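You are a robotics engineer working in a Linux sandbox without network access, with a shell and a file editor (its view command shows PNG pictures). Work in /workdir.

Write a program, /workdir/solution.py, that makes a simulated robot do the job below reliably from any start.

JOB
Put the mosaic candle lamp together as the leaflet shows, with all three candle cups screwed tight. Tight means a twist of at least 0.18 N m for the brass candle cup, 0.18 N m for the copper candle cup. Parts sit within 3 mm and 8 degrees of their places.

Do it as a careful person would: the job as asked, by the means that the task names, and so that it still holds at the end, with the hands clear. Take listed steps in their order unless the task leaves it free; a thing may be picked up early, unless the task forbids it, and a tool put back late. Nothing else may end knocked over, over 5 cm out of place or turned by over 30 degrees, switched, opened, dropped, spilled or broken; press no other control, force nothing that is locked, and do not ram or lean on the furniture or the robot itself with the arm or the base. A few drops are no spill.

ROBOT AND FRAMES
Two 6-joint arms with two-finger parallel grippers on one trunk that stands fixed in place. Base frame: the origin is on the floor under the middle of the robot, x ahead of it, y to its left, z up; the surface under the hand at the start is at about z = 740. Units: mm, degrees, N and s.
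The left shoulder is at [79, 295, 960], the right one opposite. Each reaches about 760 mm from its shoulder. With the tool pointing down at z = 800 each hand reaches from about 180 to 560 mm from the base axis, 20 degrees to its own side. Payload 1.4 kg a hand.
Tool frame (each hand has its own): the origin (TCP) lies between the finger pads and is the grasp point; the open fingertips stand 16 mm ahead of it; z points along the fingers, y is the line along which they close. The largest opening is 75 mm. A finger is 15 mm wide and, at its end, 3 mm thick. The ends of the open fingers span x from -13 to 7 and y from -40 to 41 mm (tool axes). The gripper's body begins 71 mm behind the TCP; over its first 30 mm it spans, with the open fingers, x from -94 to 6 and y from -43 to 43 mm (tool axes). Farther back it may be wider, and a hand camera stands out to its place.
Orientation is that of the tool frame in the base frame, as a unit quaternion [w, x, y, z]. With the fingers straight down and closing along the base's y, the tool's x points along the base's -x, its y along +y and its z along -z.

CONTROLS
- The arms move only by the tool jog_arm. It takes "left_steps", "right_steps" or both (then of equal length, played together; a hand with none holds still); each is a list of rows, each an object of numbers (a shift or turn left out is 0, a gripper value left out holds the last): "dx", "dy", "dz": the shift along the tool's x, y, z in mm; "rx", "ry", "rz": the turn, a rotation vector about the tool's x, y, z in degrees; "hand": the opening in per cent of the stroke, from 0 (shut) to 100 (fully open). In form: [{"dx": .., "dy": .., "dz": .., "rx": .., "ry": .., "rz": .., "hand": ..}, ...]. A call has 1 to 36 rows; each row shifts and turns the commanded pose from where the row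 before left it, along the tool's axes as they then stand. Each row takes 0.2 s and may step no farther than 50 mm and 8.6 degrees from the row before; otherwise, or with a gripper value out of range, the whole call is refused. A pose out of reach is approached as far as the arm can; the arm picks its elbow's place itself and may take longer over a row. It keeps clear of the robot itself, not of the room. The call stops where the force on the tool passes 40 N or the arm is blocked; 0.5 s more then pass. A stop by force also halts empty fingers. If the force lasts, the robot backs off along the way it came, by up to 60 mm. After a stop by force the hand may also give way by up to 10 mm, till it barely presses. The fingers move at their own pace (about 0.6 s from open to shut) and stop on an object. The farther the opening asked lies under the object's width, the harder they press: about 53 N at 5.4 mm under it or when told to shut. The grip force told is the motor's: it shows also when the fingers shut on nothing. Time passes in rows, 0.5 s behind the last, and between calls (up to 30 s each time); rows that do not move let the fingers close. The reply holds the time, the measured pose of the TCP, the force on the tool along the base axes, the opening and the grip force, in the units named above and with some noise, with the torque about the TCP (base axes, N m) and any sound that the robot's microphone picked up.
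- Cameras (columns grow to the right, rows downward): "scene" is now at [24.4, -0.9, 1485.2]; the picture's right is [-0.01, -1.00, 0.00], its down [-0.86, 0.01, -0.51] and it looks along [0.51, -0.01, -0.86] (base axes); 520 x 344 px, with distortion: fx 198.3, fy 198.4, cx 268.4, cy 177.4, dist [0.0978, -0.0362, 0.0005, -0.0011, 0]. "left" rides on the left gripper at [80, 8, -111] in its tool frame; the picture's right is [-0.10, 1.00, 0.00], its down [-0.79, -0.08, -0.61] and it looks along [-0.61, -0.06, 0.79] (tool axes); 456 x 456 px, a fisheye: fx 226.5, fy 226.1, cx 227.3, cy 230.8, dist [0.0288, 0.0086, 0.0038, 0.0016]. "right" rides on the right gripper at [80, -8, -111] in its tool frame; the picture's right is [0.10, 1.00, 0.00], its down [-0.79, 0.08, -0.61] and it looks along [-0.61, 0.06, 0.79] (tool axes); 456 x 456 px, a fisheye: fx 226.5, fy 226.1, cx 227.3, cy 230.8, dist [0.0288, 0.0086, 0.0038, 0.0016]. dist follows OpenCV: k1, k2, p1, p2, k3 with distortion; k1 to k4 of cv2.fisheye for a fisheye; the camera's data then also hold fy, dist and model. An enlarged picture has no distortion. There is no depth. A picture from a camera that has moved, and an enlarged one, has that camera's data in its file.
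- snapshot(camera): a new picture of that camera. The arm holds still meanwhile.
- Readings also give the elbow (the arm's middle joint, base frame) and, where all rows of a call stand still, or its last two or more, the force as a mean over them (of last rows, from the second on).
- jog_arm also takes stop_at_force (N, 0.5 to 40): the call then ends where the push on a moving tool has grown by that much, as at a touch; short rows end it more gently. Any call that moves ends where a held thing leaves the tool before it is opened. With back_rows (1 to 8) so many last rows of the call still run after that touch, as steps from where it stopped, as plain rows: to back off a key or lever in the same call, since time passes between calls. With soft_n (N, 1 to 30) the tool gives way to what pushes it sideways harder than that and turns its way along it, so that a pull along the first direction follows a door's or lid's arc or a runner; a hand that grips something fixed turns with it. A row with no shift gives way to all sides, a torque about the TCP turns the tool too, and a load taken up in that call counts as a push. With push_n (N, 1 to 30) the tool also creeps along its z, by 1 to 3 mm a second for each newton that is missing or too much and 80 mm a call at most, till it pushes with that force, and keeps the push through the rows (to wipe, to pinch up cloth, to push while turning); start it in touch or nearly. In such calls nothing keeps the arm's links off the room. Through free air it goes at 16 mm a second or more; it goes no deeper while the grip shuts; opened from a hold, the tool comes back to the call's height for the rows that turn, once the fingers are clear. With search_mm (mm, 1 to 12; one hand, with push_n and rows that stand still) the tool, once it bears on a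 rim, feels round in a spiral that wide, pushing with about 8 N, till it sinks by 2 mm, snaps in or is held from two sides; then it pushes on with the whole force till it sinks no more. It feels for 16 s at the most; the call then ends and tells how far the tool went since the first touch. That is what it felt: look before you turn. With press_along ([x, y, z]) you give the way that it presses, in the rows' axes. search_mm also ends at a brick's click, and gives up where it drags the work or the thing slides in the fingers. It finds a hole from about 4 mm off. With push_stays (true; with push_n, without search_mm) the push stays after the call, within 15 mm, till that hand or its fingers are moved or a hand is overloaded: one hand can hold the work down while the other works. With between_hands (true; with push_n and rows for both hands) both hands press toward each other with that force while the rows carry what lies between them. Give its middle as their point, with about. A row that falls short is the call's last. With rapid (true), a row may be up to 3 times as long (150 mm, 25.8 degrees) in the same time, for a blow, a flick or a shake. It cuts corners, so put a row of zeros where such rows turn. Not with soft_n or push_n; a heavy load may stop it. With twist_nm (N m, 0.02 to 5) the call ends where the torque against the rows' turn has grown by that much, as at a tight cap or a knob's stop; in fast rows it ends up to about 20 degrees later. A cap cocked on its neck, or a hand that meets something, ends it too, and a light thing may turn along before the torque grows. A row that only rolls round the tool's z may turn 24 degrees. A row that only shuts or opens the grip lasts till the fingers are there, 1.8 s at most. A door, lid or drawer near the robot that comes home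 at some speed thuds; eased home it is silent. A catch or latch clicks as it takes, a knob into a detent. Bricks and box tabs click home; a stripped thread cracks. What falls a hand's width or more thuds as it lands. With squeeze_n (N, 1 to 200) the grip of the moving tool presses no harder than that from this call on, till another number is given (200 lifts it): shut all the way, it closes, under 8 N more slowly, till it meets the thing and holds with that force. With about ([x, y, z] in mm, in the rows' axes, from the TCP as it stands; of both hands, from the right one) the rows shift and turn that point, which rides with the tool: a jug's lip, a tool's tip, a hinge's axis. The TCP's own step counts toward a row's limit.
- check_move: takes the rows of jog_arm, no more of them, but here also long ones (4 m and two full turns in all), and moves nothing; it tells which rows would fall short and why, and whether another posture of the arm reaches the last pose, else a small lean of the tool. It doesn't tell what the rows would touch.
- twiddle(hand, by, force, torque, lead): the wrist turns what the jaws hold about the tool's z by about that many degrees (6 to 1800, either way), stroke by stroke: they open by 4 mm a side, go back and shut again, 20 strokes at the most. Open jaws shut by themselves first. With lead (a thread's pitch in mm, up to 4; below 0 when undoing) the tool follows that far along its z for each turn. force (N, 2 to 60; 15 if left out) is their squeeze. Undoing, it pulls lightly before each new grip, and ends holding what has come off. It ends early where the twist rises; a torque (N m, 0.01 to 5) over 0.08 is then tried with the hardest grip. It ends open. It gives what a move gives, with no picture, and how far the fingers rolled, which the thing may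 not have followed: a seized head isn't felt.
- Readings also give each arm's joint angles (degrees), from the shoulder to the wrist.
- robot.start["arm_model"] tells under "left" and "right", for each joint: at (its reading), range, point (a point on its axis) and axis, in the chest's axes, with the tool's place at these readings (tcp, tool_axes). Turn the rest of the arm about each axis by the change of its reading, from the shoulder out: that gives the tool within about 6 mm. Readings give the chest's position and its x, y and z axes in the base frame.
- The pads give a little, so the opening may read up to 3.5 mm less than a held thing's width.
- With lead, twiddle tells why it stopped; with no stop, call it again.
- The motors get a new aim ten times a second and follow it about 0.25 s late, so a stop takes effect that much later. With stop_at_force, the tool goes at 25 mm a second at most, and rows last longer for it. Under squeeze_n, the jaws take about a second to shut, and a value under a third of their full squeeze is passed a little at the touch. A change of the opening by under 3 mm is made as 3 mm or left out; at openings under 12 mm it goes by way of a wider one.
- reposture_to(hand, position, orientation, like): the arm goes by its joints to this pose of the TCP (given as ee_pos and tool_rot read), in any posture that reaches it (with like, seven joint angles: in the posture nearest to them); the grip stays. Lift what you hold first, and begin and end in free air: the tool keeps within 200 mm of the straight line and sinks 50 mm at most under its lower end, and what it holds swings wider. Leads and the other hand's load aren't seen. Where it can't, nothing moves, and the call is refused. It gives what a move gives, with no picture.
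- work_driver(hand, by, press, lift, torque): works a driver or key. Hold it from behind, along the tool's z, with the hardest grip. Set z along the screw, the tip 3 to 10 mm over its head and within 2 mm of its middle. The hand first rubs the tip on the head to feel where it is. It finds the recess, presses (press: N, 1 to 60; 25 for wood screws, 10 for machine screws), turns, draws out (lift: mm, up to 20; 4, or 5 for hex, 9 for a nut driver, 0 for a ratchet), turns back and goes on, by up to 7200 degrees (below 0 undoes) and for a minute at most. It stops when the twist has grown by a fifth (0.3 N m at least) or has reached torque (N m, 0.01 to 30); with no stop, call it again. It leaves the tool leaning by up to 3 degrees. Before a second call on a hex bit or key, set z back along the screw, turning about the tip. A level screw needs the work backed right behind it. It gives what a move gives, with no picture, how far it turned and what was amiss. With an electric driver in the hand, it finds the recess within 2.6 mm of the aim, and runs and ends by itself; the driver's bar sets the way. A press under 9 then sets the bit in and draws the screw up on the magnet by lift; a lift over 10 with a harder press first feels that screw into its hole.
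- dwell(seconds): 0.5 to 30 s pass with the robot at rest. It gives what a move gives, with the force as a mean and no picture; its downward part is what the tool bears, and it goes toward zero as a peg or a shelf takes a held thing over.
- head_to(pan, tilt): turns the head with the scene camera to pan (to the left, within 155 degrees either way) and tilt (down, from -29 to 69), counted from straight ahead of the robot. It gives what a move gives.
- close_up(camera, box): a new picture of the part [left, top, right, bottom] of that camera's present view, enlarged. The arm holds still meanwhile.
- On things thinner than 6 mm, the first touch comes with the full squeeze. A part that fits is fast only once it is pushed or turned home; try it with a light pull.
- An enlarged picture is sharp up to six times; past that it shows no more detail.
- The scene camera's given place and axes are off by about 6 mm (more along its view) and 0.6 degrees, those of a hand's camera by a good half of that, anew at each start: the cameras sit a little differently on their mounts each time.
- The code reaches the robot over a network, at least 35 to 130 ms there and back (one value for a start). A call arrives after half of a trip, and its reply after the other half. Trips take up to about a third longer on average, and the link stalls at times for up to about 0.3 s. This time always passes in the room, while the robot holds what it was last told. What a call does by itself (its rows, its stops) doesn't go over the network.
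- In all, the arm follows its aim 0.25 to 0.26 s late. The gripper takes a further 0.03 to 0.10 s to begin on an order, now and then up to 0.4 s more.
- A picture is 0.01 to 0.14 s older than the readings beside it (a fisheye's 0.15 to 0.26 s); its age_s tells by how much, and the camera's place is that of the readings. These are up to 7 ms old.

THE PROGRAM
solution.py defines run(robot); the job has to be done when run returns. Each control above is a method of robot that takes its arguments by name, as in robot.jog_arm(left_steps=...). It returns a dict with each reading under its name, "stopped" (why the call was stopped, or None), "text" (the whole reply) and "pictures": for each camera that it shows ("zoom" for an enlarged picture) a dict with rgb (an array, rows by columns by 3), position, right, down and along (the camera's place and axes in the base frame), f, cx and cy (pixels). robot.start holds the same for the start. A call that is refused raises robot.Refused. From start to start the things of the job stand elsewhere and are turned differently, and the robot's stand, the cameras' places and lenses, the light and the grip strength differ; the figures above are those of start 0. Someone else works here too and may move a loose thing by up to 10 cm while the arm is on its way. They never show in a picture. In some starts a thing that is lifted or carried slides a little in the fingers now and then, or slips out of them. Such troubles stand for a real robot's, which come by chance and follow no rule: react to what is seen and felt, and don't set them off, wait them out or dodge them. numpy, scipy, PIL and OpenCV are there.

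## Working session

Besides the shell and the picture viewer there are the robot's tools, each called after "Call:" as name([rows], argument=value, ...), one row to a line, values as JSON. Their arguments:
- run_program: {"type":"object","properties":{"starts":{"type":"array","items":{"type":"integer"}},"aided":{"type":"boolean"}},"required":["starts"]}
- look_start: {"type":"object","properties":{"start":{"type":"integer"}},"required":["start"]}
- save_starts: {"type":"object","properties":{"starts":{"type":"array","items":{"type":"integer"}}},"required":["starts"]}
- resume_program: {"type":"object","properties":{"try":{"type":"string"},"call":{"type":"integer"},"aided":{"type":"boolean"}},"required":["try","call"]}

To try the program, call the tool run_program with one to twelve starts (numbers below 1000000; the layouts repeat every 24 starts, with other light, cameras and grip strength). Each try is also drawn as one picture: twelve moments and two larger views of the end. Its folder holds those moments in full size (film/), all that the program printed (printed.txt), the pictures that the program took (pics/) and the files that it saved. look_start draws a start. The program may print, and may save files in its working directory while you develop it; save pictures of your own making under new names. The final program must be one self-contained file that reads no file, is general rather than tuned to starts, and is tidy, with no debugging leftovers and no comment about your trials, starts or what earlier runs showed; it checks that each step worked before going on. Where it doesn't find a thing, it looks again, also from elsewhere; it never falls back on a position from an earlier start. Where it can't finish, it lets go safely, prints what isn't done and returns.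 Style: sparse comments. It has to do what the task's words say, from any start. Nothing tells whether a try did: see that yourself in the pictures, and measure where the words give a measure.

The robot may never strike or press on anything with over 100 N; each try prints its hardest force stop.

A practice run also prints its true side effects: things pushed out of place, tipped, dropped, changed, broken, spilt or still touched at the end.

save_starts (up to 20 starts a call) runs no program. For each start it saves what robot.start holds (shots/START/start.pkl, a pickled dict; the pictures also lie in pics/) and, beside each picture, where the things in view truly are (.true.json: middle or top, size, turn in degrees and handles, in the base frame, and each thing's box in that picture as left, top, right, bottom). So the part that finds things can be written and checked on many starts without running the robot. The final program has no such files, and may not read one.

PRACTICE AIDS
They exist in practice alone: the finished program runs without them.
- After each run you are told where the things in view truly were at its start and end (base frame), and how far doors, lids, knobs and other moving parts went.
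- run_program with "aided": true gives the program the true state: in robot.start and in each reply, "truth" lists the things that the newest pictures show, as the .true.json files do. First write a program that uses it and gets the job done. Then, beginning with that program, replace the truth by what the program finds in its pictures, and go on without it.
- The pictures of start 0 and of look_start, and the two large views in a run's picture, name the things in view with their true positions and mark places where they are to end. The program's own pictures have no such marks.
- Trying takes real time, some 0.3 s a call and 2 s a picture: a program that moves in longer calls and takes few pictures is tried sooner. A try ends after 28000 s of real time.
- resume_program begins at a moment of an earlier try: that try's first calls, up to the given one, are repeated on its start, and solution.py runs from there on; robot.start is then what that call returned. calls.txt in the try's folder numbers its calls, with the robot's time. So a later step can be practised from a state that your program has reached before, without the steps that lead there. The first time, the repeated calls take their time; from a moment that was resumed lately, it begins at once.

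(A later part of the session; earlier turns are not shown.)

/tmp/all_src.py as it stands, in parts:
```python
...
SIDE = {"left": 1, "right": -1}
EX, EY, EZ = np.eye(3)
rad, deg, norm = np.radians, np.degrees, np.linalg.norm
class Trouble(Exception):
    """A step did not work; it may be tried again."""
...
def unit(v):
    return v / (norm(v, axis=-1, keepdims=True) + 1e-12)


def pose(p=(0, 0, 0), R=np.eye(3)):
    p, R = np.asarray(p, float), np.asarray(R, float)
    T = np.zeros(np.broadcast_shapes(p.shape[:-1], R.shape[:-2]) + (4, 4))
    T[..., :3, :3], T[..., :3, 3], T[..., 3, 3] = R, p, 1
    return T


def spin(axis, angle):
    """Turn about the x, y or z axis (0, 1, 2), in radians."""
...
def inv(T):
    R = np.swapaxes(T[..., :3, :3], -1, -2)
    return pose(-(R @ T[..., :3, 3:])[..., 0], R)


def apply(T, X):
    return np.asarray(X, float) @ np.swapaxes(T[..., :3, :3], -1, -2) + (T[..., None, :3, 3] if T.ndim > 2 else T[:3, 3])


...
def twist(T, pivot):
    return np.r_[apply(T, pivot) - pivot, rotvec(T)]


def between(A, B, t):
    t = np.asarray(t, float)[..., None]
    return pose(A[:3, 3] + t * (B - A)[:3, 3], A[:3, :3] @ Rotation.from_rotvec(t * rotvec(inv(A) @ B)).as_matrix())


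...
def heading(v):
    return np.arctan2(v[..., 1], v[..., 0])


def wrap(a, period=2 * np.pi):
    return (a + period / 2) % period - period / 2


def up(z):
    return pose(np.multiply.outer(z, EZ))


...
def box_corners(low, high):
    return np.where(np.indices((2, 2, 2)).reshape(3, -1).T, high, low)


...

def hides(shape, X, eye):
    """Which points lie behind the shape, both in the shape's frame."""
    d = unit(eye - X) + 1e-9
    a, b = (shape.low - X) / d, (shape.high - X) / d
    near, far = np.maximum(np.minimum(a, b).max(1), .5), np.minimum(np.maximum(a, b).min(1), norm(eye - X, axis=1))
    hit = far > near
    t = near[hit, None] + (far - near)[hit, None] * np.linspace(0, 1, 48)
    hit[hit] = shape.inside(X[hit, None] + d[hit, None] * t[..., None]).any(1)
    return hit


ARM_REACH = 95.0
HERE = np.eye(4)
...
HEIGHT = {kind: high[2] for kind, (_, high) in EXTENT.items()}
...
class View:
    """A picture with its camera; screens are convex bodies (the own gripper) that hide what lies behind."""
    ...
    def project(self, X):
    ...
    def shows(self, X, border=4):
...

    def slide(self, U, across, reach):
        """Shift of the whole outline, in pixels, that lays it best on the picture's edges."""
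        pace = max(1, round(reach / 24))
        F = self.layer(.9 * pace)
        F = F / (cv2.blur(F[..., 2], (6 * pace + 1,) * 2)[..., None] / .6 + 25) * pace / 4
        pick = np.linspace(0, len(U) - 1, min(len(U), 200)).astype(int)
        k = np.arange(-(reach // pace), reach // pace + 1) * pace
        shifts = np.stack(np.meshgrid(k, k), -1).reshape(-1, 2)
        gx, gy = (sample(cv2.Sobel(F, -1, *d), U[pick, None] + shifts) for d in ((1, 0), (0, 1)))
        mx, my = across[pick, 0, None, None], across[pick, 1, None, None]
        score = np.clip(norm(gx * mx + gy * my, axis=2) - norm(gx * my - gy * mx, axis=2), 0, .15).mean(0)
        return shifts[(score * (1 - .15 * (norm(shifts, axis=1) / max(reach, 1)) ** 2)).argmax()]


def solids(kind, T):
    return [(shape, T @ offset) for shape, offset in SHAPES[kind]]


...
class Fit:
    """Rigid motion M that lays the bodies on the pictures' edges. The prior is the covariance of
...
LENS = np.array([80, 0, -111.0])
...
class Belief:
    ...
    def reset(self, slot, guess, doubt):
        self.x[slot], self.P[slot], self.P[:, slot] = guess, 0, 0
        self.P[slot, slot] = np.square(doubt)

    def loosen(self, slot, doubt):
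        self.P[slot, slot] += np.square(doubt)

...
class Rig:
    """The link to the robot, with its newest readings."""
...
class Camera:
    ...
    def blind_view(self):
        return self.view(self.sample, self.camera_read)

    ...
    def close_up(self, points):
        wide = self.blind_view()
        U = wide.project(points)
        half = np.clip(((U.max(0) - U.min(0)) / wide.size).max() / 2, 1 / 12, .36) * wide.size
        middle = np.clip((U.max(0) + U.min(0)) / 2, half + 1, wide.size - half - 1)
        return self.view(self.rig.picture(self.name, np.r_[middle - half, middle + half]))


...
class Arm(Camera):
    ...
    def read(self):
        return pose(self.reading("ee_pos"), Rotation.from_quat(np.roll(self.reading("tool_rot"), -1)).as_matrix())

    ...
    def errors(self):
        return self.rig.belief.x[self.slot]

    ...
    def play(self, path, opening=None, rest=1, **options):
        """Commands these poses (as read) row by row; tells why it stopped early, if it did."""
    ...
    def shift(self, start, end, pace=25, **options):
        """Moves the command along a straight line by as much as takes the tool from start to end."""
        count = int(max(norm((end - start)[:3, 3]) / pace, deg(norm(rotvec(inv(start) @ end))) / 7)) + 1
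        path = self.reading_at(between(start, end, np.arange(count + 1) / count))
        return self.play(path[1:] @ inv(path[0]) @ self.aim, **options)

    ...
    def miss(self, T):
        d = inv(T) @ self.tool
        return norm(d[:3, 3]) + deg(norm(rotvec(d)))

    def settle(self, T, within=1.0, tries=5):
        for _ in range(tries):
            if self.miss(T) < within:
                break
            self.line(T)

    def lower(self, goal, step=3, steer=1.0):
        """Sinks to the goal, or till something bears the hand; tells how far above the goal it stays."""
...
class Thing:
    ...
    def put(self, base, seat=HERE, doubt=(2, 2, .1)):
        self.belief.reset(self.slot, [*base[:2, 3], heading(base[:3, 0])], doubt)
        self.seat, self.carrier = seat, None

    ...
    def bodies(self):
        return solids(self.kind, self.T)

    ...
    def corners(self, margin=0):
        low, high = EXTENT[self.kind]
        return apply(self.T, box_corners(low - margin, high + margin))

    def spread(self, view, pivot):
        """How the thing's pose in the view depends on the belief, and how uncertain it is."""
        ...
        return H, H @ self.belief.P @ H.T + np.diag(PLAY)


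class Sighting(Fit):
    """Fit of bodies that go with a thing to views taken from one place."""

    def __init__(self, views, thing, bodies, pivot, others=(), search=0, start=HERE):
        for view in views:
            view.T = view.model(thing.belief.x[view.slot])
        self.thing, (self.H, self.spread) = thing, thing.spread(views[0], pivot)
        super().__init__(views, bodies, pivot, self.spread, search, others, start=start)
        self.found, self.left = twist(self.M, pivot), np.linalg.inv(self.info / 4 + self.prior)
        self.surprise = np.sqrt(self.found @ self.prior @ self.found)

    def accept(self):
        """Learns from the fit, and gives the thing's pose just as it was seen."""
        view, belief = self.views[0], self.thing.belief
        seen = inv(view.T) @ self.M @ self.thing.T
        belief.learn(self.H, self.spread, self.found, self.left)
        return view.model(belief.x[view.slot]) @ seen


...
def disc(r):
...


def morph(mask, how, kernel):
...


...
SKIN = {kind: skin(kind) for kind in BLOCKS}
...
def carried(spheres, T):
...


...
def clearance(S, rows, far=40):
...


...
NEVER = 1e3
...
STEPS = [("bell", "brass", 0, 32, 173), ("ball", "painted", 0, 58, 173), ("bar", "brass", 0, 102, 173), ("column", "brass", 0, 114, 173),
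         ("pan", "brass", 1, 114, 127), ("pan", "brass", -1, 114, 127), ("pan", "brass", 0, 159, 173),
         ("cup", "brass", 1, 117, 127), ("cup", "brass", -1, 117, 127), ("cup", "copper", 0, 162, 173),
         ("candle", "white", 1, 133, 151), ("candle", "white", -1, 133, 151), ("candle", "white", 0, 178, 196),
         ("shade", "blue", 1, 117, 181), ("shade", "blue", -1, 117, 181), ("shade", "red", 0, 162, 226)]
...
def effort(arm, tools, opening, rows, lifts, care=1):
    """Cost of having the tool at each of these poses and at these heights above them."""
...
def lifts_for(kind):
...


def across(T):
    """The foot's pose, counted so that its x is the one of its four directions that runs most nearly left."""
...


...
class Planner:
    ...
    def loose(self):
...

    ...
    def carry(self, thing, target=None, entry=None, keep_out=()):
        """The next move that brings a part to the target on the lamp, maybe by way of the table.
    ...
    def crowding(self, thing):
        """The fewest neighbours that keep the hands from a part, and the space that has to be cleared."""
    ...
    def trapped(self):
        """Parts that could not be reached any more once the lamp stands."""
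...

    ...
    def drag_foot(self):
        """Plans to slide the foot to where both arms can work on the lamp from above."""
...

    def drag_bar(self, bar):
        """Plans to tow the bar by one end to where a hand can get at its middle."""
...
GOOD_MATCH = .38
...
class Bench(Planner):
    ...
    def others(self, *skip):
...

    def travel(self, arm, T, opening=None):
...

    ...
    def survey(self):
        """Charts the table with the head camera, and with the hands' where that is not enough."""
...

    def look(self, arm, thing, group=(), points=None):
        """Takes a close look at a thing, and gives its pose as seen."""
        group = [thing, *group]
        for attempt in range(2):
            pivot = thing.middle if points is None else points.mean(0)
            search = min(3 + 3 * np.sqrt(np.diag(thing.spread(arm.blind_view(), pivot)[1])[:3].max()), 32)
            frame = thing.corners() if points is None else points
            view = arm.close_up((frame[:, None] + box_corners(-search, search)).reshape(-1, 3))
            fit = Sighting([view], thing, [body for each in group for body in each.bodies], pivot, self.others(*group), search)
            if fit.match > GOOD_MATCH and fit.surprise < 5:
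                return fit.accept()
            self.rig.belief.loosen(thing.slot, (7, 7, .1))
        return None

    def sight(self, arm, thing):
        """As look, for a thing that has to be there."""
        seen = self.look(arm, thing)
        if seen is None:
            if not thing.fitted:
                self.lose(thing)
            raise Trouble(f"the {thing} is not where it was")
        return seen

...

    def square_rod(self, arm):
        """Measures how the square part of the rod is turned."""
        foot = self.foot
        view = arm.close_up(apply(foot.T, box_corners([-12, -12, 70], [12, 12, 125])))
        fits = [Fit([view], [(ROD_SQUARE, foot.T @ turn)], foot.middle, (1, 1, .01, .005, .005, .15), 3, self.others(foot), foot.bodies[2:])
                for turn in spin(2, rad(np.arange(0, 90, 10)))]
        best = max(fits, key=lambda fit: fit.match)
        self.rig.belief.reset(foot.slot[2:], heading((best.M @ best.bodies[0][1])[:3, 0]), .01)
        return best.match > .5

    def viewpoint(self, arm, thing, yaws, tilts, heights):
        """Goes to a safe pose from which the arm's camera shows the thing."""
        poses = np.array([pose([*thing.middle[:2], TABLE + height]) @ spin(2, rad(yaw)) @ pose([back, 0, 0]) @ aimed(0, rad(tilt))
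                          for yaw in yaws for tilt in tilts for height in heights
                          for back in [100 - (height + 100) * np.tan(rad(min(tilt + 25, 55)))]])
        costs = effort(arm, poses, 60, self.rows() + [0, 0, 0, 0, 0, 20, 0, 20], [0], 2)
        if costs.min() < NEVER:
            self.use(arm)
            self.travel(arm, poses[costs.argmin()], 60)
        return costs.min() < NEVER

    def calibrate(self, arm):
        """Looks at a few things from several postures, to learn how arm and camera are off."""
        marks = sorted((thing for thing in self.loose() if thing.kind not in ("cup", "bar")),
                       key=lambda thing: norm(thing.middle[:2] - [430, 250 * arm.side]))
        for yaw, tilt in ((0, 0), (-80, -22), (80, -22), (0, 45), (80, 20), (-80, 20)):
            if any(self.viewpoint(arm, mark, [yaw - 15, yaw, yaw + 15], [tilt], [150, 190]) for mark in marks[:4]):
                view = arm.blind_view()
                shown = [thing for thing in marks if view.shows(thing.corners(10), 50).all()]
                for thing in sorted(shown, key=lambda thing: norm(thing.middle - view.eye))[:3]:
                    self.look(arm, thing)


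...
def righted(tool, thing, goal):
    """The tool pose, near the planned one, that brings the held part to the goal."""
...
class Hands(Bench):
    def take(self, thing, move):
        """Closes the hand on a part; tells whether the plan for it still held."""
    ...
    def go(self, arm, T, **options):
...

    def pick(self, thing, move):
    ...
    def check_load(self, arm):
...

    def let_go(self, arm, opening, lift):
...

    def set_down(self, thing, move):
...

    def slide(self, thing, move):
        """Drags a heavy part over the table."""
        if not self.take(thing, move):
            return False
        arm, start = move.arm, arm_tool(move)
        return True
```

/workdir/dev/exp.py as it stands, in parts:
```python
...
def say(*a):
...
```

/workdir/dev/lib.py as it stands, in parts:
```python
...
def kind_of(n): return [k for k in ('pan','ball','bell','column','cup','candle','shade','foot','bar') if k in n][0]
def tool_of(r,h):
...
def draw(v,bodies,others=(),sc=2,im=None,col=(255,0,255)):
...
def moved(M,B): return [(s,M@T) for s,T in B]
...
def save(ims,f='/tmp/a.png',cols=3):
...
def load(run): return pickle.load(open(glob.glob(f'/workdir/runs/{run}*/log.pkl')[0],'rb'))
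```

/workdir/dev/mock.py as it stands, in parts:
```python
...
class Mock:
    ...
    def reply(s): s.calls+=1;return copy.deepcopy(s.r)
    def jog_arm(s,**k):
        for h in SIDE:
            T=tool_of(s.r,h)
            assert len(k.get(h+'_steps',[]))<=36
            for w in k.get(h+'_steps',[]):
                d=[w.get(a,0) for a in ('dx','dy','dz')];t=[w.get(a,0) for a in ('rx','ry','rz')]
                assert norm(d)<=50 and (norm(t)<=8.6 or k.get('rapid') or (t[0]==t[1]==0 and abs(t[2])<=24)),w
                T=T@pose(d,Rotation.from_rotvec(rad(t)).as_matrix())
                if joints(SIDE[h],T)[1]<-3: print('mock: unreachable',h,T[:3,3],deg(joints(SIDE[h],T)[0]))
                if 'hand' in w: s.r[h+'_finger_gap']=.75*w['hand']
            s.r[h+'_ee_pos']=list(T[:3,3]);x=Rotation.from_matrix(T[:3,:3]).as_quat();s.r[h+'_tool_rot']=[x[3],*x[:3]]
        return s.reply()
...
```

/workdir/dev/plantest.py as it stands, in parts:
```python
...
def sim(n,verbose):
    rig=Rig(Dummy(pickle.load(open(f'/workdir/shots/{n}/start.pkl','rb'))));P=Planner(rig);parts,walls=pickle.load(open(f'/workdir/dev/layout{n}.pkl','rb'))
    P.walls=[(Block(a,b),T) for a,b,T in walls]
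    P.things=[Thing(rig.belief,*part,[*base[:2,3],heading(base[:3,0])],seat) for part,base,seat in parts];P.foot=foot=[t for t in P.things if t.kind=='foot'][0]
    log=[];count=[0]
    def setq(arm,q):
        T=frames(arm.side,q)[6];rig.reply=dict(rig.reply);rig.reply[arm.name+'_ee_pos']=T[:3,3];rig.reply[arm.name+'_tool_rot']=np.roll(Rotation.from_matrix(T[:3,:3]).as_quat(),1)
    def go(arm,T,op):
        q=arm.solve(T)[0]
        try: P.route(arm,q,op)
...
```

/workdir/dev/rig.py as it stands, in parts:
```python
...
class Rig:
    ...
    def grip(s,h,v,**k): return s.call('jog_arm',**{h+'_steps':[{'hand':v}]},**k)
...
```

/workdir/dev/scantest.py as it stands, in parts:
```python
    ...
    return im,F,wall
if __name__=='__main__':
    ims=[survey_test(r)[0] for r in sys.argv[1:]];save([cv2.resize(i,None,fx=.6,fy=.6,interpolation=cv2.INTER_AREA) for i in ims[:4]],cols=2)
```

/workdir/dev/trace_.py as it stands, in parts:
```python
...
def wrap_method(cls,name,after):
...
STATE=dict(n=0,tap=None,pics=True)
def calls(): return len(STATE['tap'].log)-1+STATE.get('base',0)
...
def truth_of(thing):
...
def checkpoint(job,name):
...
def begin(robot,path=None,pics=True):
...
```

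View /tmp/a.png

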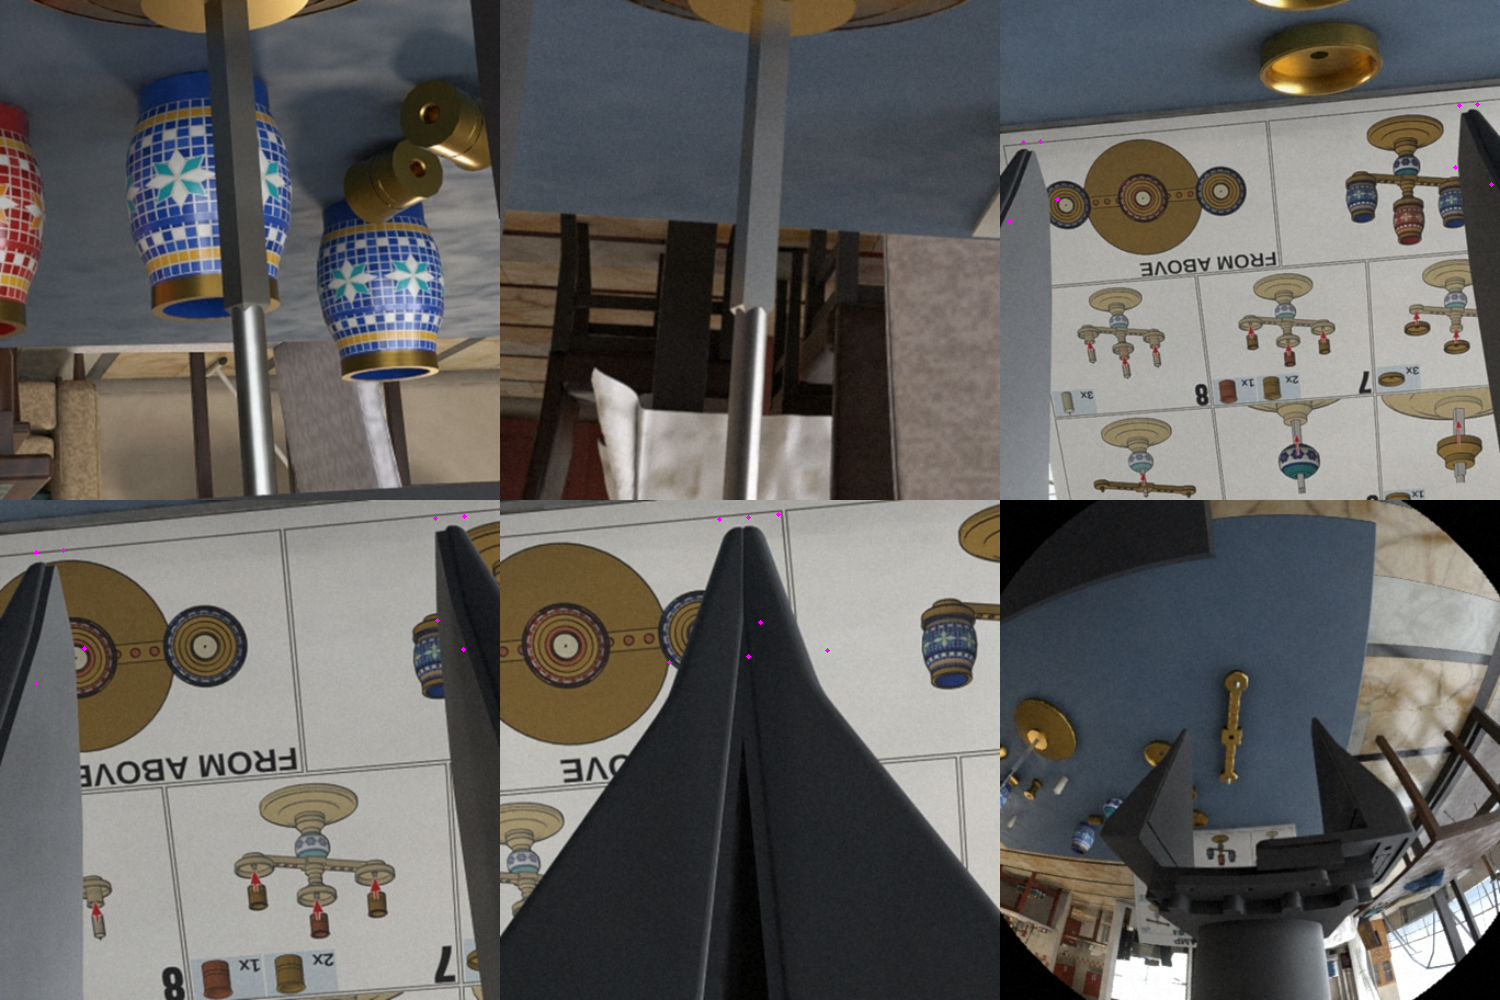

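```bash
cd /workdir/dev; cat > /tmp/t3.py <<'E'
import sys; sys.path.insert(0,'/workdir/dev')
from lib import *
def get(g):
    p,T,tool,gap=pickle.load(open(f'/workdir/runs/014_start3/fing{g}.pkl','rb'));v=View(p);v.T=inv(tool)@T;return v,gap
def back(v,u,n,d):
    r=v.T[:3,:3]@np.r_[(np.array(u)-v.middle)/v.f,1];return v.eye+r*(d-n@v.eye)/(n@r)
v,gap=get(0);print(gap,v.rgb.shape,v.eye)
g=v.rgb.mean(2)<75
for row in range(20,456,14):
    xs=np.flatnonzero(morph(g,cv2.MORPH_OPEN,disc(4))[row])
    if len(xs) and xs[0]>0: print(row,back(v,(xs[0],row),EX,7),back(v,(xs[-1],row),EX,7))
ims=[]
for gp in (75,40):
    v,gap=get(gp);print(gap);im=cv2.resize(v.rgb,None,fx=3,fy=3,interpolation=cv2.INTER_CUBIC)
    for s in(-1,1):
        for z in range(16,-40,-8):
            cv2.polylines(im,[((v.project(np.array([[7,s*gap/2,z],[-40,s*gap/2,z]]))+.5)*3).astype(np.int32)],False,(255,0,255))
        for x in range(7,-40,-8):
            cv2.polylines(im,[((v.project(np.array([[x,s*gap/2,16],[x,s*gap/2,-40]]))+.5)*3).astype(np.int32)],False,(0,255,0))
    y0=int(v.project(np.array([7,0,16.]))[1]*3)-120;y0=max(y0,0)
    ims+=[im[y0:y0+800,:350],im[y0:y0+800,-350:]]
save(ims,cols=4)
E
python3 /tmp/t3.py
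```

```text
0.0 (456, 456, 3) [  82.33    7.56 -112.36]
34 [ 7.   -2.5  12.48] [ 7.    1.12 11.91]
48 [ 7.   -2.99  9.68] [7.   1.64 8.97]
62 [ 7.   -3.37  6.95] [7.   2.15 6.12]
76 [ 7.   -3.84  4.31] [7.   2.74 3.35]
90 [ 7.   -4.5   1.79] [7.   3.22 0.68]
104 [ 7.   -4.84 -0.72] [ 7.   20.26 -4.22]
118 [ 7.   -5.17 -3.15] [ 7.    4.22 -4.43]
132 [ 7.   -5.69 -5.49] [ 7.    4.65 -6.87]
146 [ 7.   -6.09 -7.77] [ 7.    4.98 -9.22]
160 [  7.    -6.29 -10.03] [  7.    18.64 -13.2 ]
174 [  7.    -6.68 -12.19] [  7.     6.25 -13.8 ]
188 [  7.    -7.25 -14.28] [  7.     7.08 -16.03]
202 [  7.    -8.08 -16.28] [  7.     7.98 -18.2 ]
216 [  7.    -8.9  -18.24] [  7.     8.95 -20.32]
230 [  7.    -9.69 -20.14] [  7.     9.71 -22.35]
244 [  7.   -10.38 -22.01] [  7.    10.63 -24.35]
258 [  7.   -11.22 -23.82] [  7.    11.43 -26.29]
272 [  7.   -11.87 -25.61] [  7.    12.3  -28.19]
286 [  7.   -12.6  -27.34] [  7.    13.06 -30.02]
300 [  7.   -13.31 -29.04] [  7.    13.8  -31.81]
314 [  7.   -14.   -30.69] [  7.    14.52 -33.54]
328 [  7.   -14.67 -32.32] [  7.    15.3  -35.25]
342 [  7.   -15.34 -33.9 ] [  7.    15.98 -36.9 ]
356 [  7.   -15.98 -35.45] [  7.    16.65 -38.51]
370 [  7.   -16.62 -36.97] [  7.    17.3  -40.08]
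384 [  7.   -17.24 -38.46] [  7.    17.56 -41.58]
74.9
39.9
```

View /tmp/a.png

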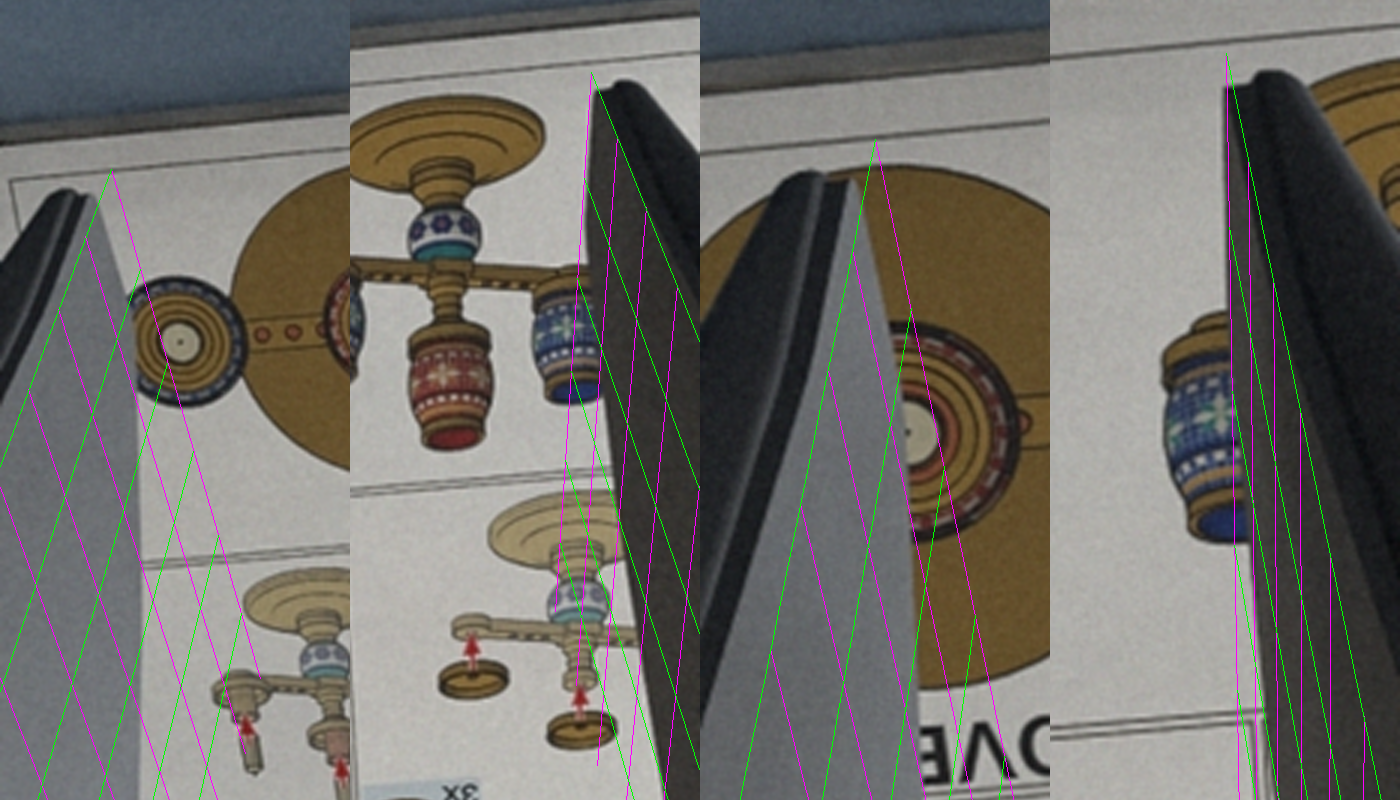

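```bash
cd /workdir/dev; cat > /tmp/t4.py <<'E'
exec(open('/tmp/t3.py').read().split("v,gap=get(0)")[0])
from scipy.optimize import least_squares
V={g:get(g) for g in (75,40)}
def px(k,p):
    g=(75,75,40,40)[k];v,gap=V[g];y0=max(int(v.project(np.array([7,0,16.]))[1]*3)-120,0)
    x=p[0]-350*k+(456*3-350)*(k%2);return v,gap,(np.array([x,p[1]+y0])+.5)/3-.5
C=[px(k,p) for k,p in enumerate([(92,194),(595,90),(853,178),(1226,88)])]
r=least_squares(lambda d:np.concatenate([v.project(np.array([7,(-1,1)[k%2]*gap/2,15])-d)-u for k,(v,gap,u) in enumerate(C)]),np.zeros(3));print(r.x,r.fun)
B={0:[(112,250),(130,295),(137,360),(141,450),(141,600),(138,790)],2:[(868,235),(885,290),(897,370),(910,480),(920,650),(926,790)]}
O={0:[(66,188),(50,197),(25,240),(2,282)],2:[(810,170),(785,180),(750,250),(702,352)],1:[(622,80),(640,92),(670,140),(698,185)],3:[(1275,70),(1305,85),(1350,165),(1398,250)]}
for k in B:
    for p in B[k]:
        v,gap,u=px(k,p);print('back',back(v,u,EY,-gap/2-r.x[1])+r.x)
for k in O:
    for p in O[k]:
        v,gap,u=px(k,p);X=back(v,u,EX,7-r.x[0])+r.x;print('outer',abs(X[1])-gap/2,X[2])
v,gap=get(0);g=morph(v.rgb.mean(2)<75,cv2.MORPH_OPEN,disc(4))
for row in (34,62,90,132,174,202,258,328):
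    xs=np.flatnonzero(g[row]);print(row,back(v,(xs[0],row),EX,7-r.x[0])+r.x,back(v,(xs[-1],row),EX,7-r.x[0])+r.x)
E
python3 /tmp/t4.py
```

```text
[-0.49  0.39  2.53] [-0.03 -0.75  0.52  1.06  0.04 -0.61 -0.34  0.4 ]
back [  2.16 -37.45  15.46]
back [ -2.05 -37.45  16.28]
back [ -5.81 -37.45  13.96]
back [-10.23 -37.45   9.71]
back [-16.52 -37.45   1.61]
back [-23.72 -37.45  -8.69]
back [  4.06 -19.95  15.39]
back [  0.87 -19.95  16.32]
back [ -2.38 -19.95  15.41]
back [ -6.48 -19.95  13.52]
back [-11.52 -19.95   8.8 ]
back [-15.33 -19.95   4.58]
outer 1.8740371290706364 15.741483367494638
outer 2.7223670749176776 14.784944754614557
outer 3.220681675817069 9.832944837190652
outer 3.5904235506256583 5.228440328706314
outer 1.774628651590863 15.728362637451127
outer 2.6811046916927985 15.138390501107779
outer 3.394333266738993 10.277718167349633
outer 4.2571314854016045 3.6132381690087536
outer 1.8483231016619968 16.33987242238615
outer 2.617197854702738 14.704947719280497
outer 3.151961616664373 8.84768012204411
outer 3.615452587970715 3.6959575074590427
outer 2.009456834102483 16.099550479458486
outer 2.9905954093433955 14.817839050161922
outer 3.9171788382366977 8.931334111234676
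outer 4.843685562336798 3.085254585622466
34 [ 7.   -2.04 14.19] [ 7.    1.55 13.62]
62 [ 7.   -2.91  8.7 ] [7.   2.57 7.88]
90 [ 7.   -4.03  3.57] [7.   3.64 2.47]
132 [ 7.   -5.21 -3.66] [ 7.    5.06 -5.03]
174 [  7.    -6.2  -10.32] [  7.     6.65 -11.92]
202 [  7.    -7.59 -14.38] [  7.     8.37 -16.29]
258 [  7.   -10.71 -21.87] [  7.    11.8  -24.33]
328 [  7.   -14.14 -30.31] [  7.    15.64 -33.22]
```

```bash
cd /workdir/dev; cat > /tmp/t5.py <<'E'
import sys; sys.path.insert(0,'/workdir/dev')
from lib import *
class Wire:
    def __init__(self, corners):
        self.P = np.array(corners, float)
        self.low, self.high = self.P.min(0), self.P.max(0)
    def inside(self, X):
        return np.zeros(X.shape[:-1], bool)
    def edges(self, eye, step):
        return np.array([(*p, *unit(b - a)) for a, b in zip(self.P, self.P[1:]) for p in np.linspace(a, b, 7)[1::2]])
OUT=[(-23.7,0,-8.7),(-16,0,3),(-10.5,0,9.5),(-6,0,14),(0,0,16),(7,0,15.2),(7,1.9,16),(7,2.8,14.5),(7,3.4,9.5),(7,4.1,3.7),(7,5.4,-4.3),(7,6.7,-11),(7,8.2,-15.3),(7,11.5,-23),(7,15.1,-31.8)]
def fingers(gap): return [(Wire((np.array(OUT)+[0,gap/2,0])*[1,s,1]),HERE) for s in(1,-1)]
if __name__=='__main__':
  D=[];ims=[]
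  for n in range(20):
    st=pickle.load(open(f'/workdir/shots/{n}/start.pkl','rb'))
    for h in SIDE:
        v=View(st['pictures'][h]);v.T=inv(tool_of(st,h))@v.T
        f=Fit([v],fingers(st[h+'_finger_gap']),LENS,(3,3,4,.005,.005,.005),6);t=twist(f.M,LENS);D.append(np.r_[twist(f.M,np.zeros(3))[:3],f.match]);
        if n<3: ims.append(draw(v,moved(f.M,f.bodies),sc=3)[500:1000,350:1050])
  D=np.array(D);print(D[:8],D.mean(0),np.median(D,0),D.std(0),D[:,3].min(),np.sqrt(np.diag(f.cov)));print(D[::2].mean(0),D[1::2].mean(0));save(ims,cols=2)
E
python3 /tmp/t5.py
```

```text
[[-2.99 -0.43  3.34  0.97]
 [-1.53 -2.16  1.2   0.95]
 [ 3.6  -0.28 -2.7   1.  ]
 [-6.46 -2.02  3.86  0.92]
 [ 0.17 -0.05 -0.61  0.97]
 [-3.08  1.3  -0.94  0.92]
 [-1.15 -0.14 -0.77  0.98]
 [-0.78 -1.12  1.58  1.  ]] [ 0.12 -0.44 -1.    0.94] [ 0.32 -0.35 -0.85  0.96] [2.75 2.25 3.47 0.08] 0.5607458840102135 [0.71 0.78 1.26 0.   0.   0.  ]
[ 0.21 -0.13 -1.44  0.96] [ 0.03 -0.74 -0.57  0.93]
```

```bash
cd /workdir; python3 - <<'E'
s=open('src/20_shapes.py').read()
s=s.replace('''def hides(shape''','''class Wire:
    """Outline that hides nothing."""

    def __init__(self, corners):
        self.P, self.low, self.high = corners, corners.min(0), corners.max(0)

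    def inside(self, X):
        return np.zeros(X.shape[:-1], bool)

    def edges(self, eye, step):
        return np.array([(*p, *unit(b - a)) for a, b in zip(self.P, self.P[1:]) for p in np.linspace(a, b, 9)[1::2]])


def hides(shape''')
s=s.replace('''ARM_REACH = 95.0''','''FINGERTIP = np.array([(-23.7, 0, -9.3), (-16, 0, 2.4), (-10.5, 0, 8.9), (-6, 0, 13.4), (0, 0, 15.4), (7, 0, 14.6), (7, 1.9, 15.4), (7, 2.8, 13.9),
                      (7, 3.4, 8.9), (7, 4.1, 3.1), (7, 5.4, -4.9), (7, 6.7, -11.6), (7, 8.2, -15.9), (7, 11.5, -23.6)])
ARM_REACH = 95.0''')
open('src/20_shapes.py','w').write(s)
s=open('src/60_things.py').read()
s=s.replace('''class Sighting(Fit):''','''class Fingers(Thing):
    """An arm's own fingertips, which show how its camera sits."""

    def __init__(self, arm):
        self.belief, self.slot, self.carrier = arm.rig.belief, arm.slot, None
        self.model = functools.partial(true_tool, arm.side, arm.q)
        self.wires = [Wire((FINGERTIP + [0, arm.gap / 2, 0]) * [1, side, 1]) for side in (1, -1)]

    def learn(self, arm):
        view = arm.close_up(apply(self.T, np.vstack([wire.P for wire in self.wires]) * 1.15))
        view.screens = ()
        fit = Sighting([view], self, [(wire, self.T) for wire in self.wires], self.T[:3, 3], search=7)
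        if fit.match > .5 and fit.surprise < 5:
            fit.accept()


class Sighting(Fit):''')
open('src/60_things.py','w').write(s)
s=open('src/80_bench.py').read()
a=s.index('    def look(self');b=s.index('    def sight(')
s=s[:a]+'''    def look(self, arm, thing, riders=(), frame=None, pivot=None, tries=2):
        """Takes a close look at a thing and what rides on it, and gives its pose as seen."""
        group = [thing, *riders]
        frame, pivot = (thing.corners(), thing.middle) if frame is None else (frame, pivot)
        for attempt in range(tries):
            if attempt:
                self.rig.belief.loosen(thing.slot, (7, 7, .02 if thing is self.foot else .1))
            search = min(3 + 3 * np.sqrt(np.diag(thing.spread(arm.blind_view(), pivot)[1])[:3].max()), 32)
            view = arm.close_up((frame[:, None] + box_corners(-search, search)).reshape(-1, 3))
            fit = Sighting([view], thing, [body for each in group for body in each.bodies], pivot, self.others(*group), search)
            if fit.match > GOOD_MATCH and fit.count > 40 and fit.surprise < 5:
                return fit.accept()
        return None

'''+s[b:]
a=s.index('    def square_rod');b=s.index('    def viewpoint(')
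s=s[:a]+'''    def square_rod(self, arms):
        """Measures how the square part of the rod is turned."""
        foot, belief = self.foot, self.rig.belief
        for arm, yaws in itertools.product(arms, (range(-30, 31, 15), (-75, -60, 60, 75), (-120, -90, 90, 120))):
            if self.viewpoint(arm, foot, yaws, [15, 30, 45, 60], [120, 160, 200, 240]) and self.look(arm, foot) is not None:
                view = arm.close_up(apply(foot.T, box_corners([-12, -12, 85], [12, 12, 140])))
                fits = [Fit([view], solids("foot", foot.T @ turn)[1:], foot.middle, (1, 1, .01, .003, .003, .15), 2, self.others(foot))
                        for turn in spin(2, rad(np.arange(0, 90, 10)))]
                match, turn = np.array([(fit.match, heading((fit.M @ fit.bodies[0][1])[:3, 0])) for fit in fits]).T
                best = match.argmax()
                belief.reset(foot.slot[2:], turn[best], .01)
                if match[best] > match[np.abs(wrap(turn - turn[best], np.pi / 2)) > .08].max(initial=.5) + .08:
                    return

'''+s[b:]
s=s.replace('''                view = arm.blind_view()
                shown''','''                if not yaw:
                    Fingers(arm).learn(arm)
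                view = arm.blind_view()
                shown''')
open('src/80_bench.py','w').write(s)
s=open('src/85_hands.py').read()
a=s.index('    def slide(')
s=s[:a]+'''    def slide(self, thing, move):
        """Drags a heavy part over the table, taking some of its weight."""
        if not self.take(thing, move):
            return
        arm = move.arm
        seat, ease = inv(arm.tool) @ thing.T, up(7 if thing is self.foot else 1)
        try:
            for start, end in zip([arm.tool, *(ease @ move.place)], ease @ move.place):
                if arm.shift(start, end, pace=7, rest=0) or arm.miss(end) > 45 or arm.gap < arm.width - 5:
                    raise Trouble(f"the {thing} does not slide")
            for _ in range(2):
                T = arm.tool
                arm.shift(T, up((T - end)[2, 3]) @ end, pace=4, rest=2)
        finally:
            arm.play(between(arm.aim, arm.read @ arm.slack, [.25, .5, .75, 1]), rest=2)
            thing.put(arm.tool @ seat, doubt=(3, 3, .1))
            self.let_go(arm, move.grip.opening, lifts_for(thing.kind)[-1])
        self.sight(arm, thing)
'''
open('src/85_hands.py','w').write(s)
E
cat > src/90_job.py <<'E'


# ---------------------------------------------------------------- the job

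class Job(Hands):
    def __init__(self, rig):
        super().__init__(rig)
        self.bar = next(thing for thing in self.missing if thing.kind == "bar")
        self.stacks = {side: [] for side in (1, 0, -1)}

    def fetch(self, thing, target=None, entry=None, keep_out=(), depth=0):
        """Gets a part into the right hand for the target, or else out of the way."""
        for _ in range(10):
            move = self.carry(thing, target, entry, keep_out)
            if move is None:
                blockers, space = self.crowding(thing)
                if blockers and depth < 3:
                    for other in blockers:
                        self.fetch(other, keep_out=[*keep_out, space], depth=depth + 1)
                elif thing is self.bar:
                    self.haul(thing)
                else:
                    break
            elif self.pick(thing, move):
                if move.final:
                    return move
                self.set_down(thing, move)
                if target is None:
                    return None
        raise Trouble(f"no way to move the {thing}")

    def haul(self, thing):
        """Clears a way for the foot or the bar, and slides it."""
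        for _ in range(8):
            move, blockers, space = self.drag_foot() if thing is self.foot else self.drag_bar(thing)
            if move is None:
                break
            if thing is self.foot:
                self.site = move.goal
                blockers += [other for other in self.trapped() if other not in blockers]
            if not blockers:
                return self.slide(thing, move)
            for other in blockers:
                self.fetch(other, keep_out=[space])
        raise Trouble(f"no way to slide the {thing}")

    def anchor(self, side):
        return self.bar if side else self.foot

    def seat_for(self, side, z):
        """A place on the lamp, in its anchor's frame."""
        if side:
            return pose([np.sign(self.bar.T[1, 0]) * side * ARM_REACH, 0, z - self.bar.seat[2, 3]])
        return inv(self.foot.T) @ across(self.foot.T) @ up(z)

    def look_at_lamp(self, arm, side, top, tries=2):
        anchor = self.anchor(side)
        T = anchor.T @ self.seat_for(side, 0)
        low = [-34, -34, top - 30] if side or len(self.stacks[0]) > 3 else [-66, -66, 0]
        frame = np.vstack([apply(T, box_corners(low, np.abs(low))[::2]), apply(T, box_corners([-15, -15, top], [15, 15, top]))])
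        return self.look(arm, anchor, self.stacks[side], frame, apply(T, [0, 0, top]), tries)

    def aside(self, arm, tool, points):
        """The pose nearest to the given one from which the load does not hide the points."""
        view, rows = arm.blind_view(), self.rows()
        shifts = np.array([(x, y, 0) for x in range(-72, 73, 8) for y in range(-72, 73, 8)])
        for T in pose(shifts[np.argsort(norm(shifts, axis=1))]) @ tool:
            X = apply(arm.tool @ inv(T), points)
            if (view.shows(X).all() and not any(hides(shape, apply(inv(P), X), apply(inv(P), view.eye)).any() for shape, P in arm.load.bodies)
                    and effort(arm, T[None], arm.gap, rows, [0])[0] < NEVER
                    and clearance(carried(SKIN[arm.load.kind], T[None] @ arm.load.seat), rows)[0] > 4):
                return T
        return tool

    def seek(self, arm):
        """Feels round for the hole, and follows it down."""
        down = -arm.read[2, :3]
        arm.play([], rest=3, push_n=3, search_mm=4, press_along=[float(d) for d in down])

    def fit(self, thing, move, side, z, top):
        arm, anchor, entry = move.arm, self.anchor(side), top - z
        seat = self.seat_for(side, z)
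        place = righted(move.place, thing, anchor.T @ seat)
        mouth = apply(anchor.T @ seat @ up(entry), box_corners([-9, -9, -6], [9, 9, 0]))
        self.travel(arm, self.aside(arm, up(entry + 22) @ place, mouth))
        self.check_load(arm)
        self.rig.belief.loosen(anchor.slot, (1.5, 1.5, .03 * abs(side)))
        if self.look_at_lamp(arm, side, top) is None:
            raise Trouble("the lamp is not where it was")
        self.go(arm, up(entry + 20) @ righted(move.place, thing, anchor.T @ seat))
        arm.settle(up(entry + 14) @ righted(move.place, thing, anchor.T @ seat), 1.5)
        seen = self.look_at_lamp(arm, side, top, 1)
        self.check_load(arm)
        place = righted(move.place, thing, (anchor.T if seen is None else seen) @ seat)
        left = arm.lower(up(entry - 6) @ place, 2) + entry - 6
        for _ in range(4):
            if left < entry - 3:
                left = arm.lower(up(-5) @ place, 4, .3) - 5
            if left < 3:
                break
            self.seek(arm)
            left = (arm.tool - place)[2, 3]
        else:
            raise Trouble(f"the {thing} does not go on")
        return seat

    def step(self, kind, colour, side, z, top):
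        thing = max((thing for thing in self.loose() if (thing.kind, thing.colour) == (kind, colour)), key=lambda thing: side * thing.T[1, 3])
        anchor = self.anchor(side)
        move = self.fetch(thing, anchor.T @ self.seat_for(side, z), top - z + 22)
        seat = self.fit(thing, move, side, z, top)
        thing.carrier, thing.seat, thing.fitted = anchor, seat, True
        if thing is self.bar:
            thing.put(thing.T, up(z), (.5, .5, .05))
        else:
            self.stacks[side].append(thing)
        self.let_go(move.arm, move.grip.opening, top - z + 22)
        self.look_at_lamp(move.arm, side, z + HEIGHT[kind])
E
cat >> dev/trace_.py <<'E'
def _seek(s,r,a): say('  seek',calls(),[l for l in s.rig.reply['text'].split('\n') if 'first touch' in l or 'felt' in l],'gap',a.gap)
wrap_method(Job,'seek',_seek)
wrap_method(Bench,'square_rod',lambda s,r,a:say('  square',deg(heading(s.foot.T[:3,0])),truth_of(s.foot)))
def lamp_truth(job):
    tr=STATE['tap'].truth or [];f=[t for t in tr if 'foot' in t['name']]
    if f: say('  LAMP',f[0]['centre'],f[0]['yaw'],f[0]['tilt'],[(kind_of(t['name']),*np.round(np.array(t['centre'])-[*f[0]['centre'][:2],740],1).tolist(),t['tilt']) for t in tr if t['centre'][2]>775 and norm(np.array(t['centre'][:2])-f[0]['centre'][:2])<115 and t is not f[0]])
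E
cat > solution.py <<'E'
import sys; sys.path.insert(0,'/workdir/dev')
from trace_ import *
def run(robot):
    tap,_=begin(robot);job=Job(Rig(tap))
    try:
        job.survey()
        for arm in job.rig.arms:
            job.calibrate(arm);say('ERR',deg(arm.errors[:8]),arm.errors[8:11],deg(arm.errors[11:14]),arm.errors[14:17],deg(arm.errors[17:]))
        arms=lambda:sorted(job.rig.arms,key=lambda a:-a.side*job.foot.T[1,3])
        job.square_rod(arms());job.site=job.foot.T
        checkpoint(job,'cal')
        job.haul(job.foot);job.square_rod(arms());job.site=job.foot.T
        for k,st in enumerate(STEPS[:7]):
            checkpoint(job,k);job.step(*st);lamp_truth(job)
        checkpoint(job,7)
    except Trouble: pass
    finally: tap.save()
E
python3 -c "
import sys; sys.path.insert(0,'dev')
import trace_"; python3 -m pyflakes /tmp/all_src.py 2>&1 | head
```

```text
python3.13: No module named pyflakes
```

Call:
run_program(starts=[3], aided=true)

```text
start 3: the program ran to its end; ended at 132 s after 79 calls; force stops 0; side effects: none; picture: runs/018_start3/film.png
truly, at the start (base frame, mm): lamp foot middle [365.0, 64.0, 826.0], turned -66.0 degrees; brass bell middle [394.0, -120.0, 753.0], turned 3.0 degrees; painted ball middle [577.0, 135.0, 762.0], turned -16.0 degrees; arm bar middle [420.0, 420.0, 752.0], turned 169.0 degrees; brass column middle [503.0, -72.0, 762.0], turned -124.0 degrees; drip pan middle [550.0, 303.0, 746.0], turned -149.0 degrees; short candle middle [649.0, -326.0, 761.0], turned -90.0 degrees; blue mosaic shade middle [686.0, -25.0, 780.0], turned 2.0 degrees; drip pan middle [447.0, 292.0, 746.0], turned 169.0 degrees; short candle middle [445.0, -370.0, 761.0], turned -3.0 degrees; blue mosaic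 shade middle [511.0, -233.0, 780.0], turned -2.0 degrees; drip pan middle [643.0, 308.0, 746.0], turned 176.0 degrees; short candle middle [495.0, 27.0, 761.0], turned -115.0 degrees; red mosaic shade middle [273.0, -326.0, 780.0], turned -57.0 degrees; brass candle cup middle [634.0, 45.0, 754.0], turned 88.0 degrees; brass candle cup middle [474.0, -143.0, 754.0], turned -166.0 degrees
truly, at the end (base frame, mm): lamp foot middle [371.0, 48.0, 826.0], turned -81.0 degrees; brass bell middle [394.0, -120.0, 753.0], turned 3.0 degrees; painted ball middle [577.0, 135.0, 762.0], turned -16.0 degrees; arm bar middle [420.0, 420.0, 752.0], turned 169.0 degrees; brass column middle [503.0, -72.0, 762.0], turned -124.0 degrees; short candle middle [649.0, -326.0, 761.0], turned -90.0 degrees; blue mosaic shade middle [686.0, -25.0, 780.0], turned 2.0 degrees; drip pan middle [447.0, 292.0, 746.0], turned 169.0 degrees; short candle middle [445.0, -370.0, 761.0], turned -3.0 degrees; blue mosaic shade middle [555.0, -307.0, 780.0], turned 1.0 degrees; short candle middle [495.0, 27.0, 761.0], turned -115.0 degrees; red mosaic shade middle [273.0, -326.0, 780.0], turned -57.0 degrees; brass candle cup middle [634.0, 45.0, 754.0], turned 88.0 degrees; brass candle cup middle [474.0, -143.0, 754.0], turned -166.0 degrees; copper candle cup middle [377.0, -426.0, 754.0], turned -59.0 degrees
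```

```bash
cd /workdir; sed -n '/CHECKPOINT cal/,$p' runs/018_start3/notes.txt | cut -c1-260; grep -E "ERR|square |learn" runs/018_start3/notes.txt; tail -18 runs/018_start3/calls.txt | cut -c1-200; python3 - <<'E'
import sys; sys.path.insert(0,'/workdir/dev')
from lib import *
log=load('018_start3')
for k,(n,a,r) in enumerate(log):
    if k>=64 and n=='jog_arm':
        h='left' if 'left_steps' in a else 'right';print(k,len(a[h+'_steps']),r[h+'_ee_pos'],r[h+'_wrist_force'],r[h+'_finger_gap'],r['stopped'])
print([t for t in log[-1][2].get('truth',[]) if 'copper' in t['name']])
E
```

```text
CHECKPOINT cal call 59
TAKE 59 brass foot [367.  63. 826.] left -66/42 > -96/42 [290.   0. 740.] w 8 cost 4
  fit 0061_42_look brass foot m0.85 n 127 s6 [-0.27  1.42 -0.4   0.14  0.01 -0.09]
  fit 0065_43_look brass foot m0.89 n 254 s6 [-1.54  0.82  0.41  0.04  0.02 -0.01]
  lower 68 4.0/2.2 4.0/4.2 2.0/2.2 left -0.6 miss [ 0.14 -0.37 -0.56  0.01 -0.03 -0.1 ] F [-1.3, 0.3, 1.2]
  took True gap 7.9 truth (array([-1.8,  0.9, -0.2]), -66.0, 0)
TROUBLE 76 the brass foot does not slide
  fit 0013_1_learn  m0.81 n 104 s7 [ 1.45 -0.2  -0.12  0.03 -0.17  0.02]
  fit 0024_9_learn  m0.76 n 104 s7 [ 0.13  0.45 -0.46 -0.02 -0.03 -0.01]
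ERR [ 0.01  1.07 -0.81 -3.38  0.51  0.9   0.73  0.46] [-17.88  -0.12   1.4 ] [-0.19 -0.68 -0.02] [ 1.99 -0.09 -2.06] [-0.04 -0.16  0.09]
  fit 0035_16_learn  m0.88 n 104 s7 [ 1.14 -1.07 -3.07  0.15 -0.19 -0.11]
  fit 0045_23_learn  m0.74 n 104 s7 [ 0.35 -0.3  -0.7   0.02 -0.05  0.01]
ERR [ 0.16  0.74 -1.23 -4.4   0.79 -2.96  0.29  0.44] [-24.94   1.27  -1.91] [ 0.02 -0.7   0.06] [ 1.88  1.28 -3.67] [ 0.44 -0.17 -0.07]
  square 23.84371153177453 (array([-2.1,  1.2, -0.2]), -66.0, 0)
62 110.6 s snapshot
63 112.8 s jog_arm
64 113.8 s jog_arm
65 113.9 s close_up
66 115.2 s jog_arm
67 116.4 s jog_arm
68 117.6 s jog_arm
69 119.2 s jog_arm
70 120.1 s jog_arm
71 121.1 s jog_arm
72 122.1 s jog_arm
73 123.1 s jog_arm
74 124.1 s jog_arm
75 125.1 s jog_arm
76 126.1 s jog_arm
77 127.9 s jog_arm
78 129.3 s jog_arm
79 132.2 s jog_arm
64 2 [371.7, 69.2, 830.0] [1.4, -0.8, -1.4] 22.1 None
66 3 [371.0, 68.0, 827.8] [0.7, -0.3, 1.1] 22.1 None
67 3 [370.2, 69.3, 823.7] [-0.1, -0.7, 1.5] 22.1 None
68 3 [370.8, 68.9, 821.5] [-1.3, 0.3, 1.2] 22.1 None
69 4 [370.7, 69.1, 821.6] [-3.0, 1.7, 1.1] 7.9 None
70 2 [369.2, 66.1, 823.3] [3.6, -0.4, -8.7] 7.9 None
71 2 [367.8, 63.5, 825.1] [5.1, 1.8, -8.0] 7.9 None
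72 2 [366.0, 59.3, 826.7] [5.9, 2.8, -3.3] 7.9 None
73 2 [364.0, 54.8, 828.0] [7.7, 3.8, -2.1] 7.9 None
74 2 [362.4, 51.4, 828.8] [6.9, 5.7, -0.4] 7.9 None
75 2 [360.5, 47.7, 829.8] [8.3, 8.6, 1.7] 7.9 None
76 2 [358.9, 43.3, 831.0] [7.5, 10.9, 6.7] 7.9 None
77 6 [362.5, 45.9, 831.3] [2.0, 3.5, 1.4] 7.9 None
78 3 [366.2, 48.3, 830.5] [4.9, 1.6, -2.4] 22.1 None
79 12 [362.4, 43.7, 945.3] [0.6, 0.0, -2.3] 21.8 None
[]
```

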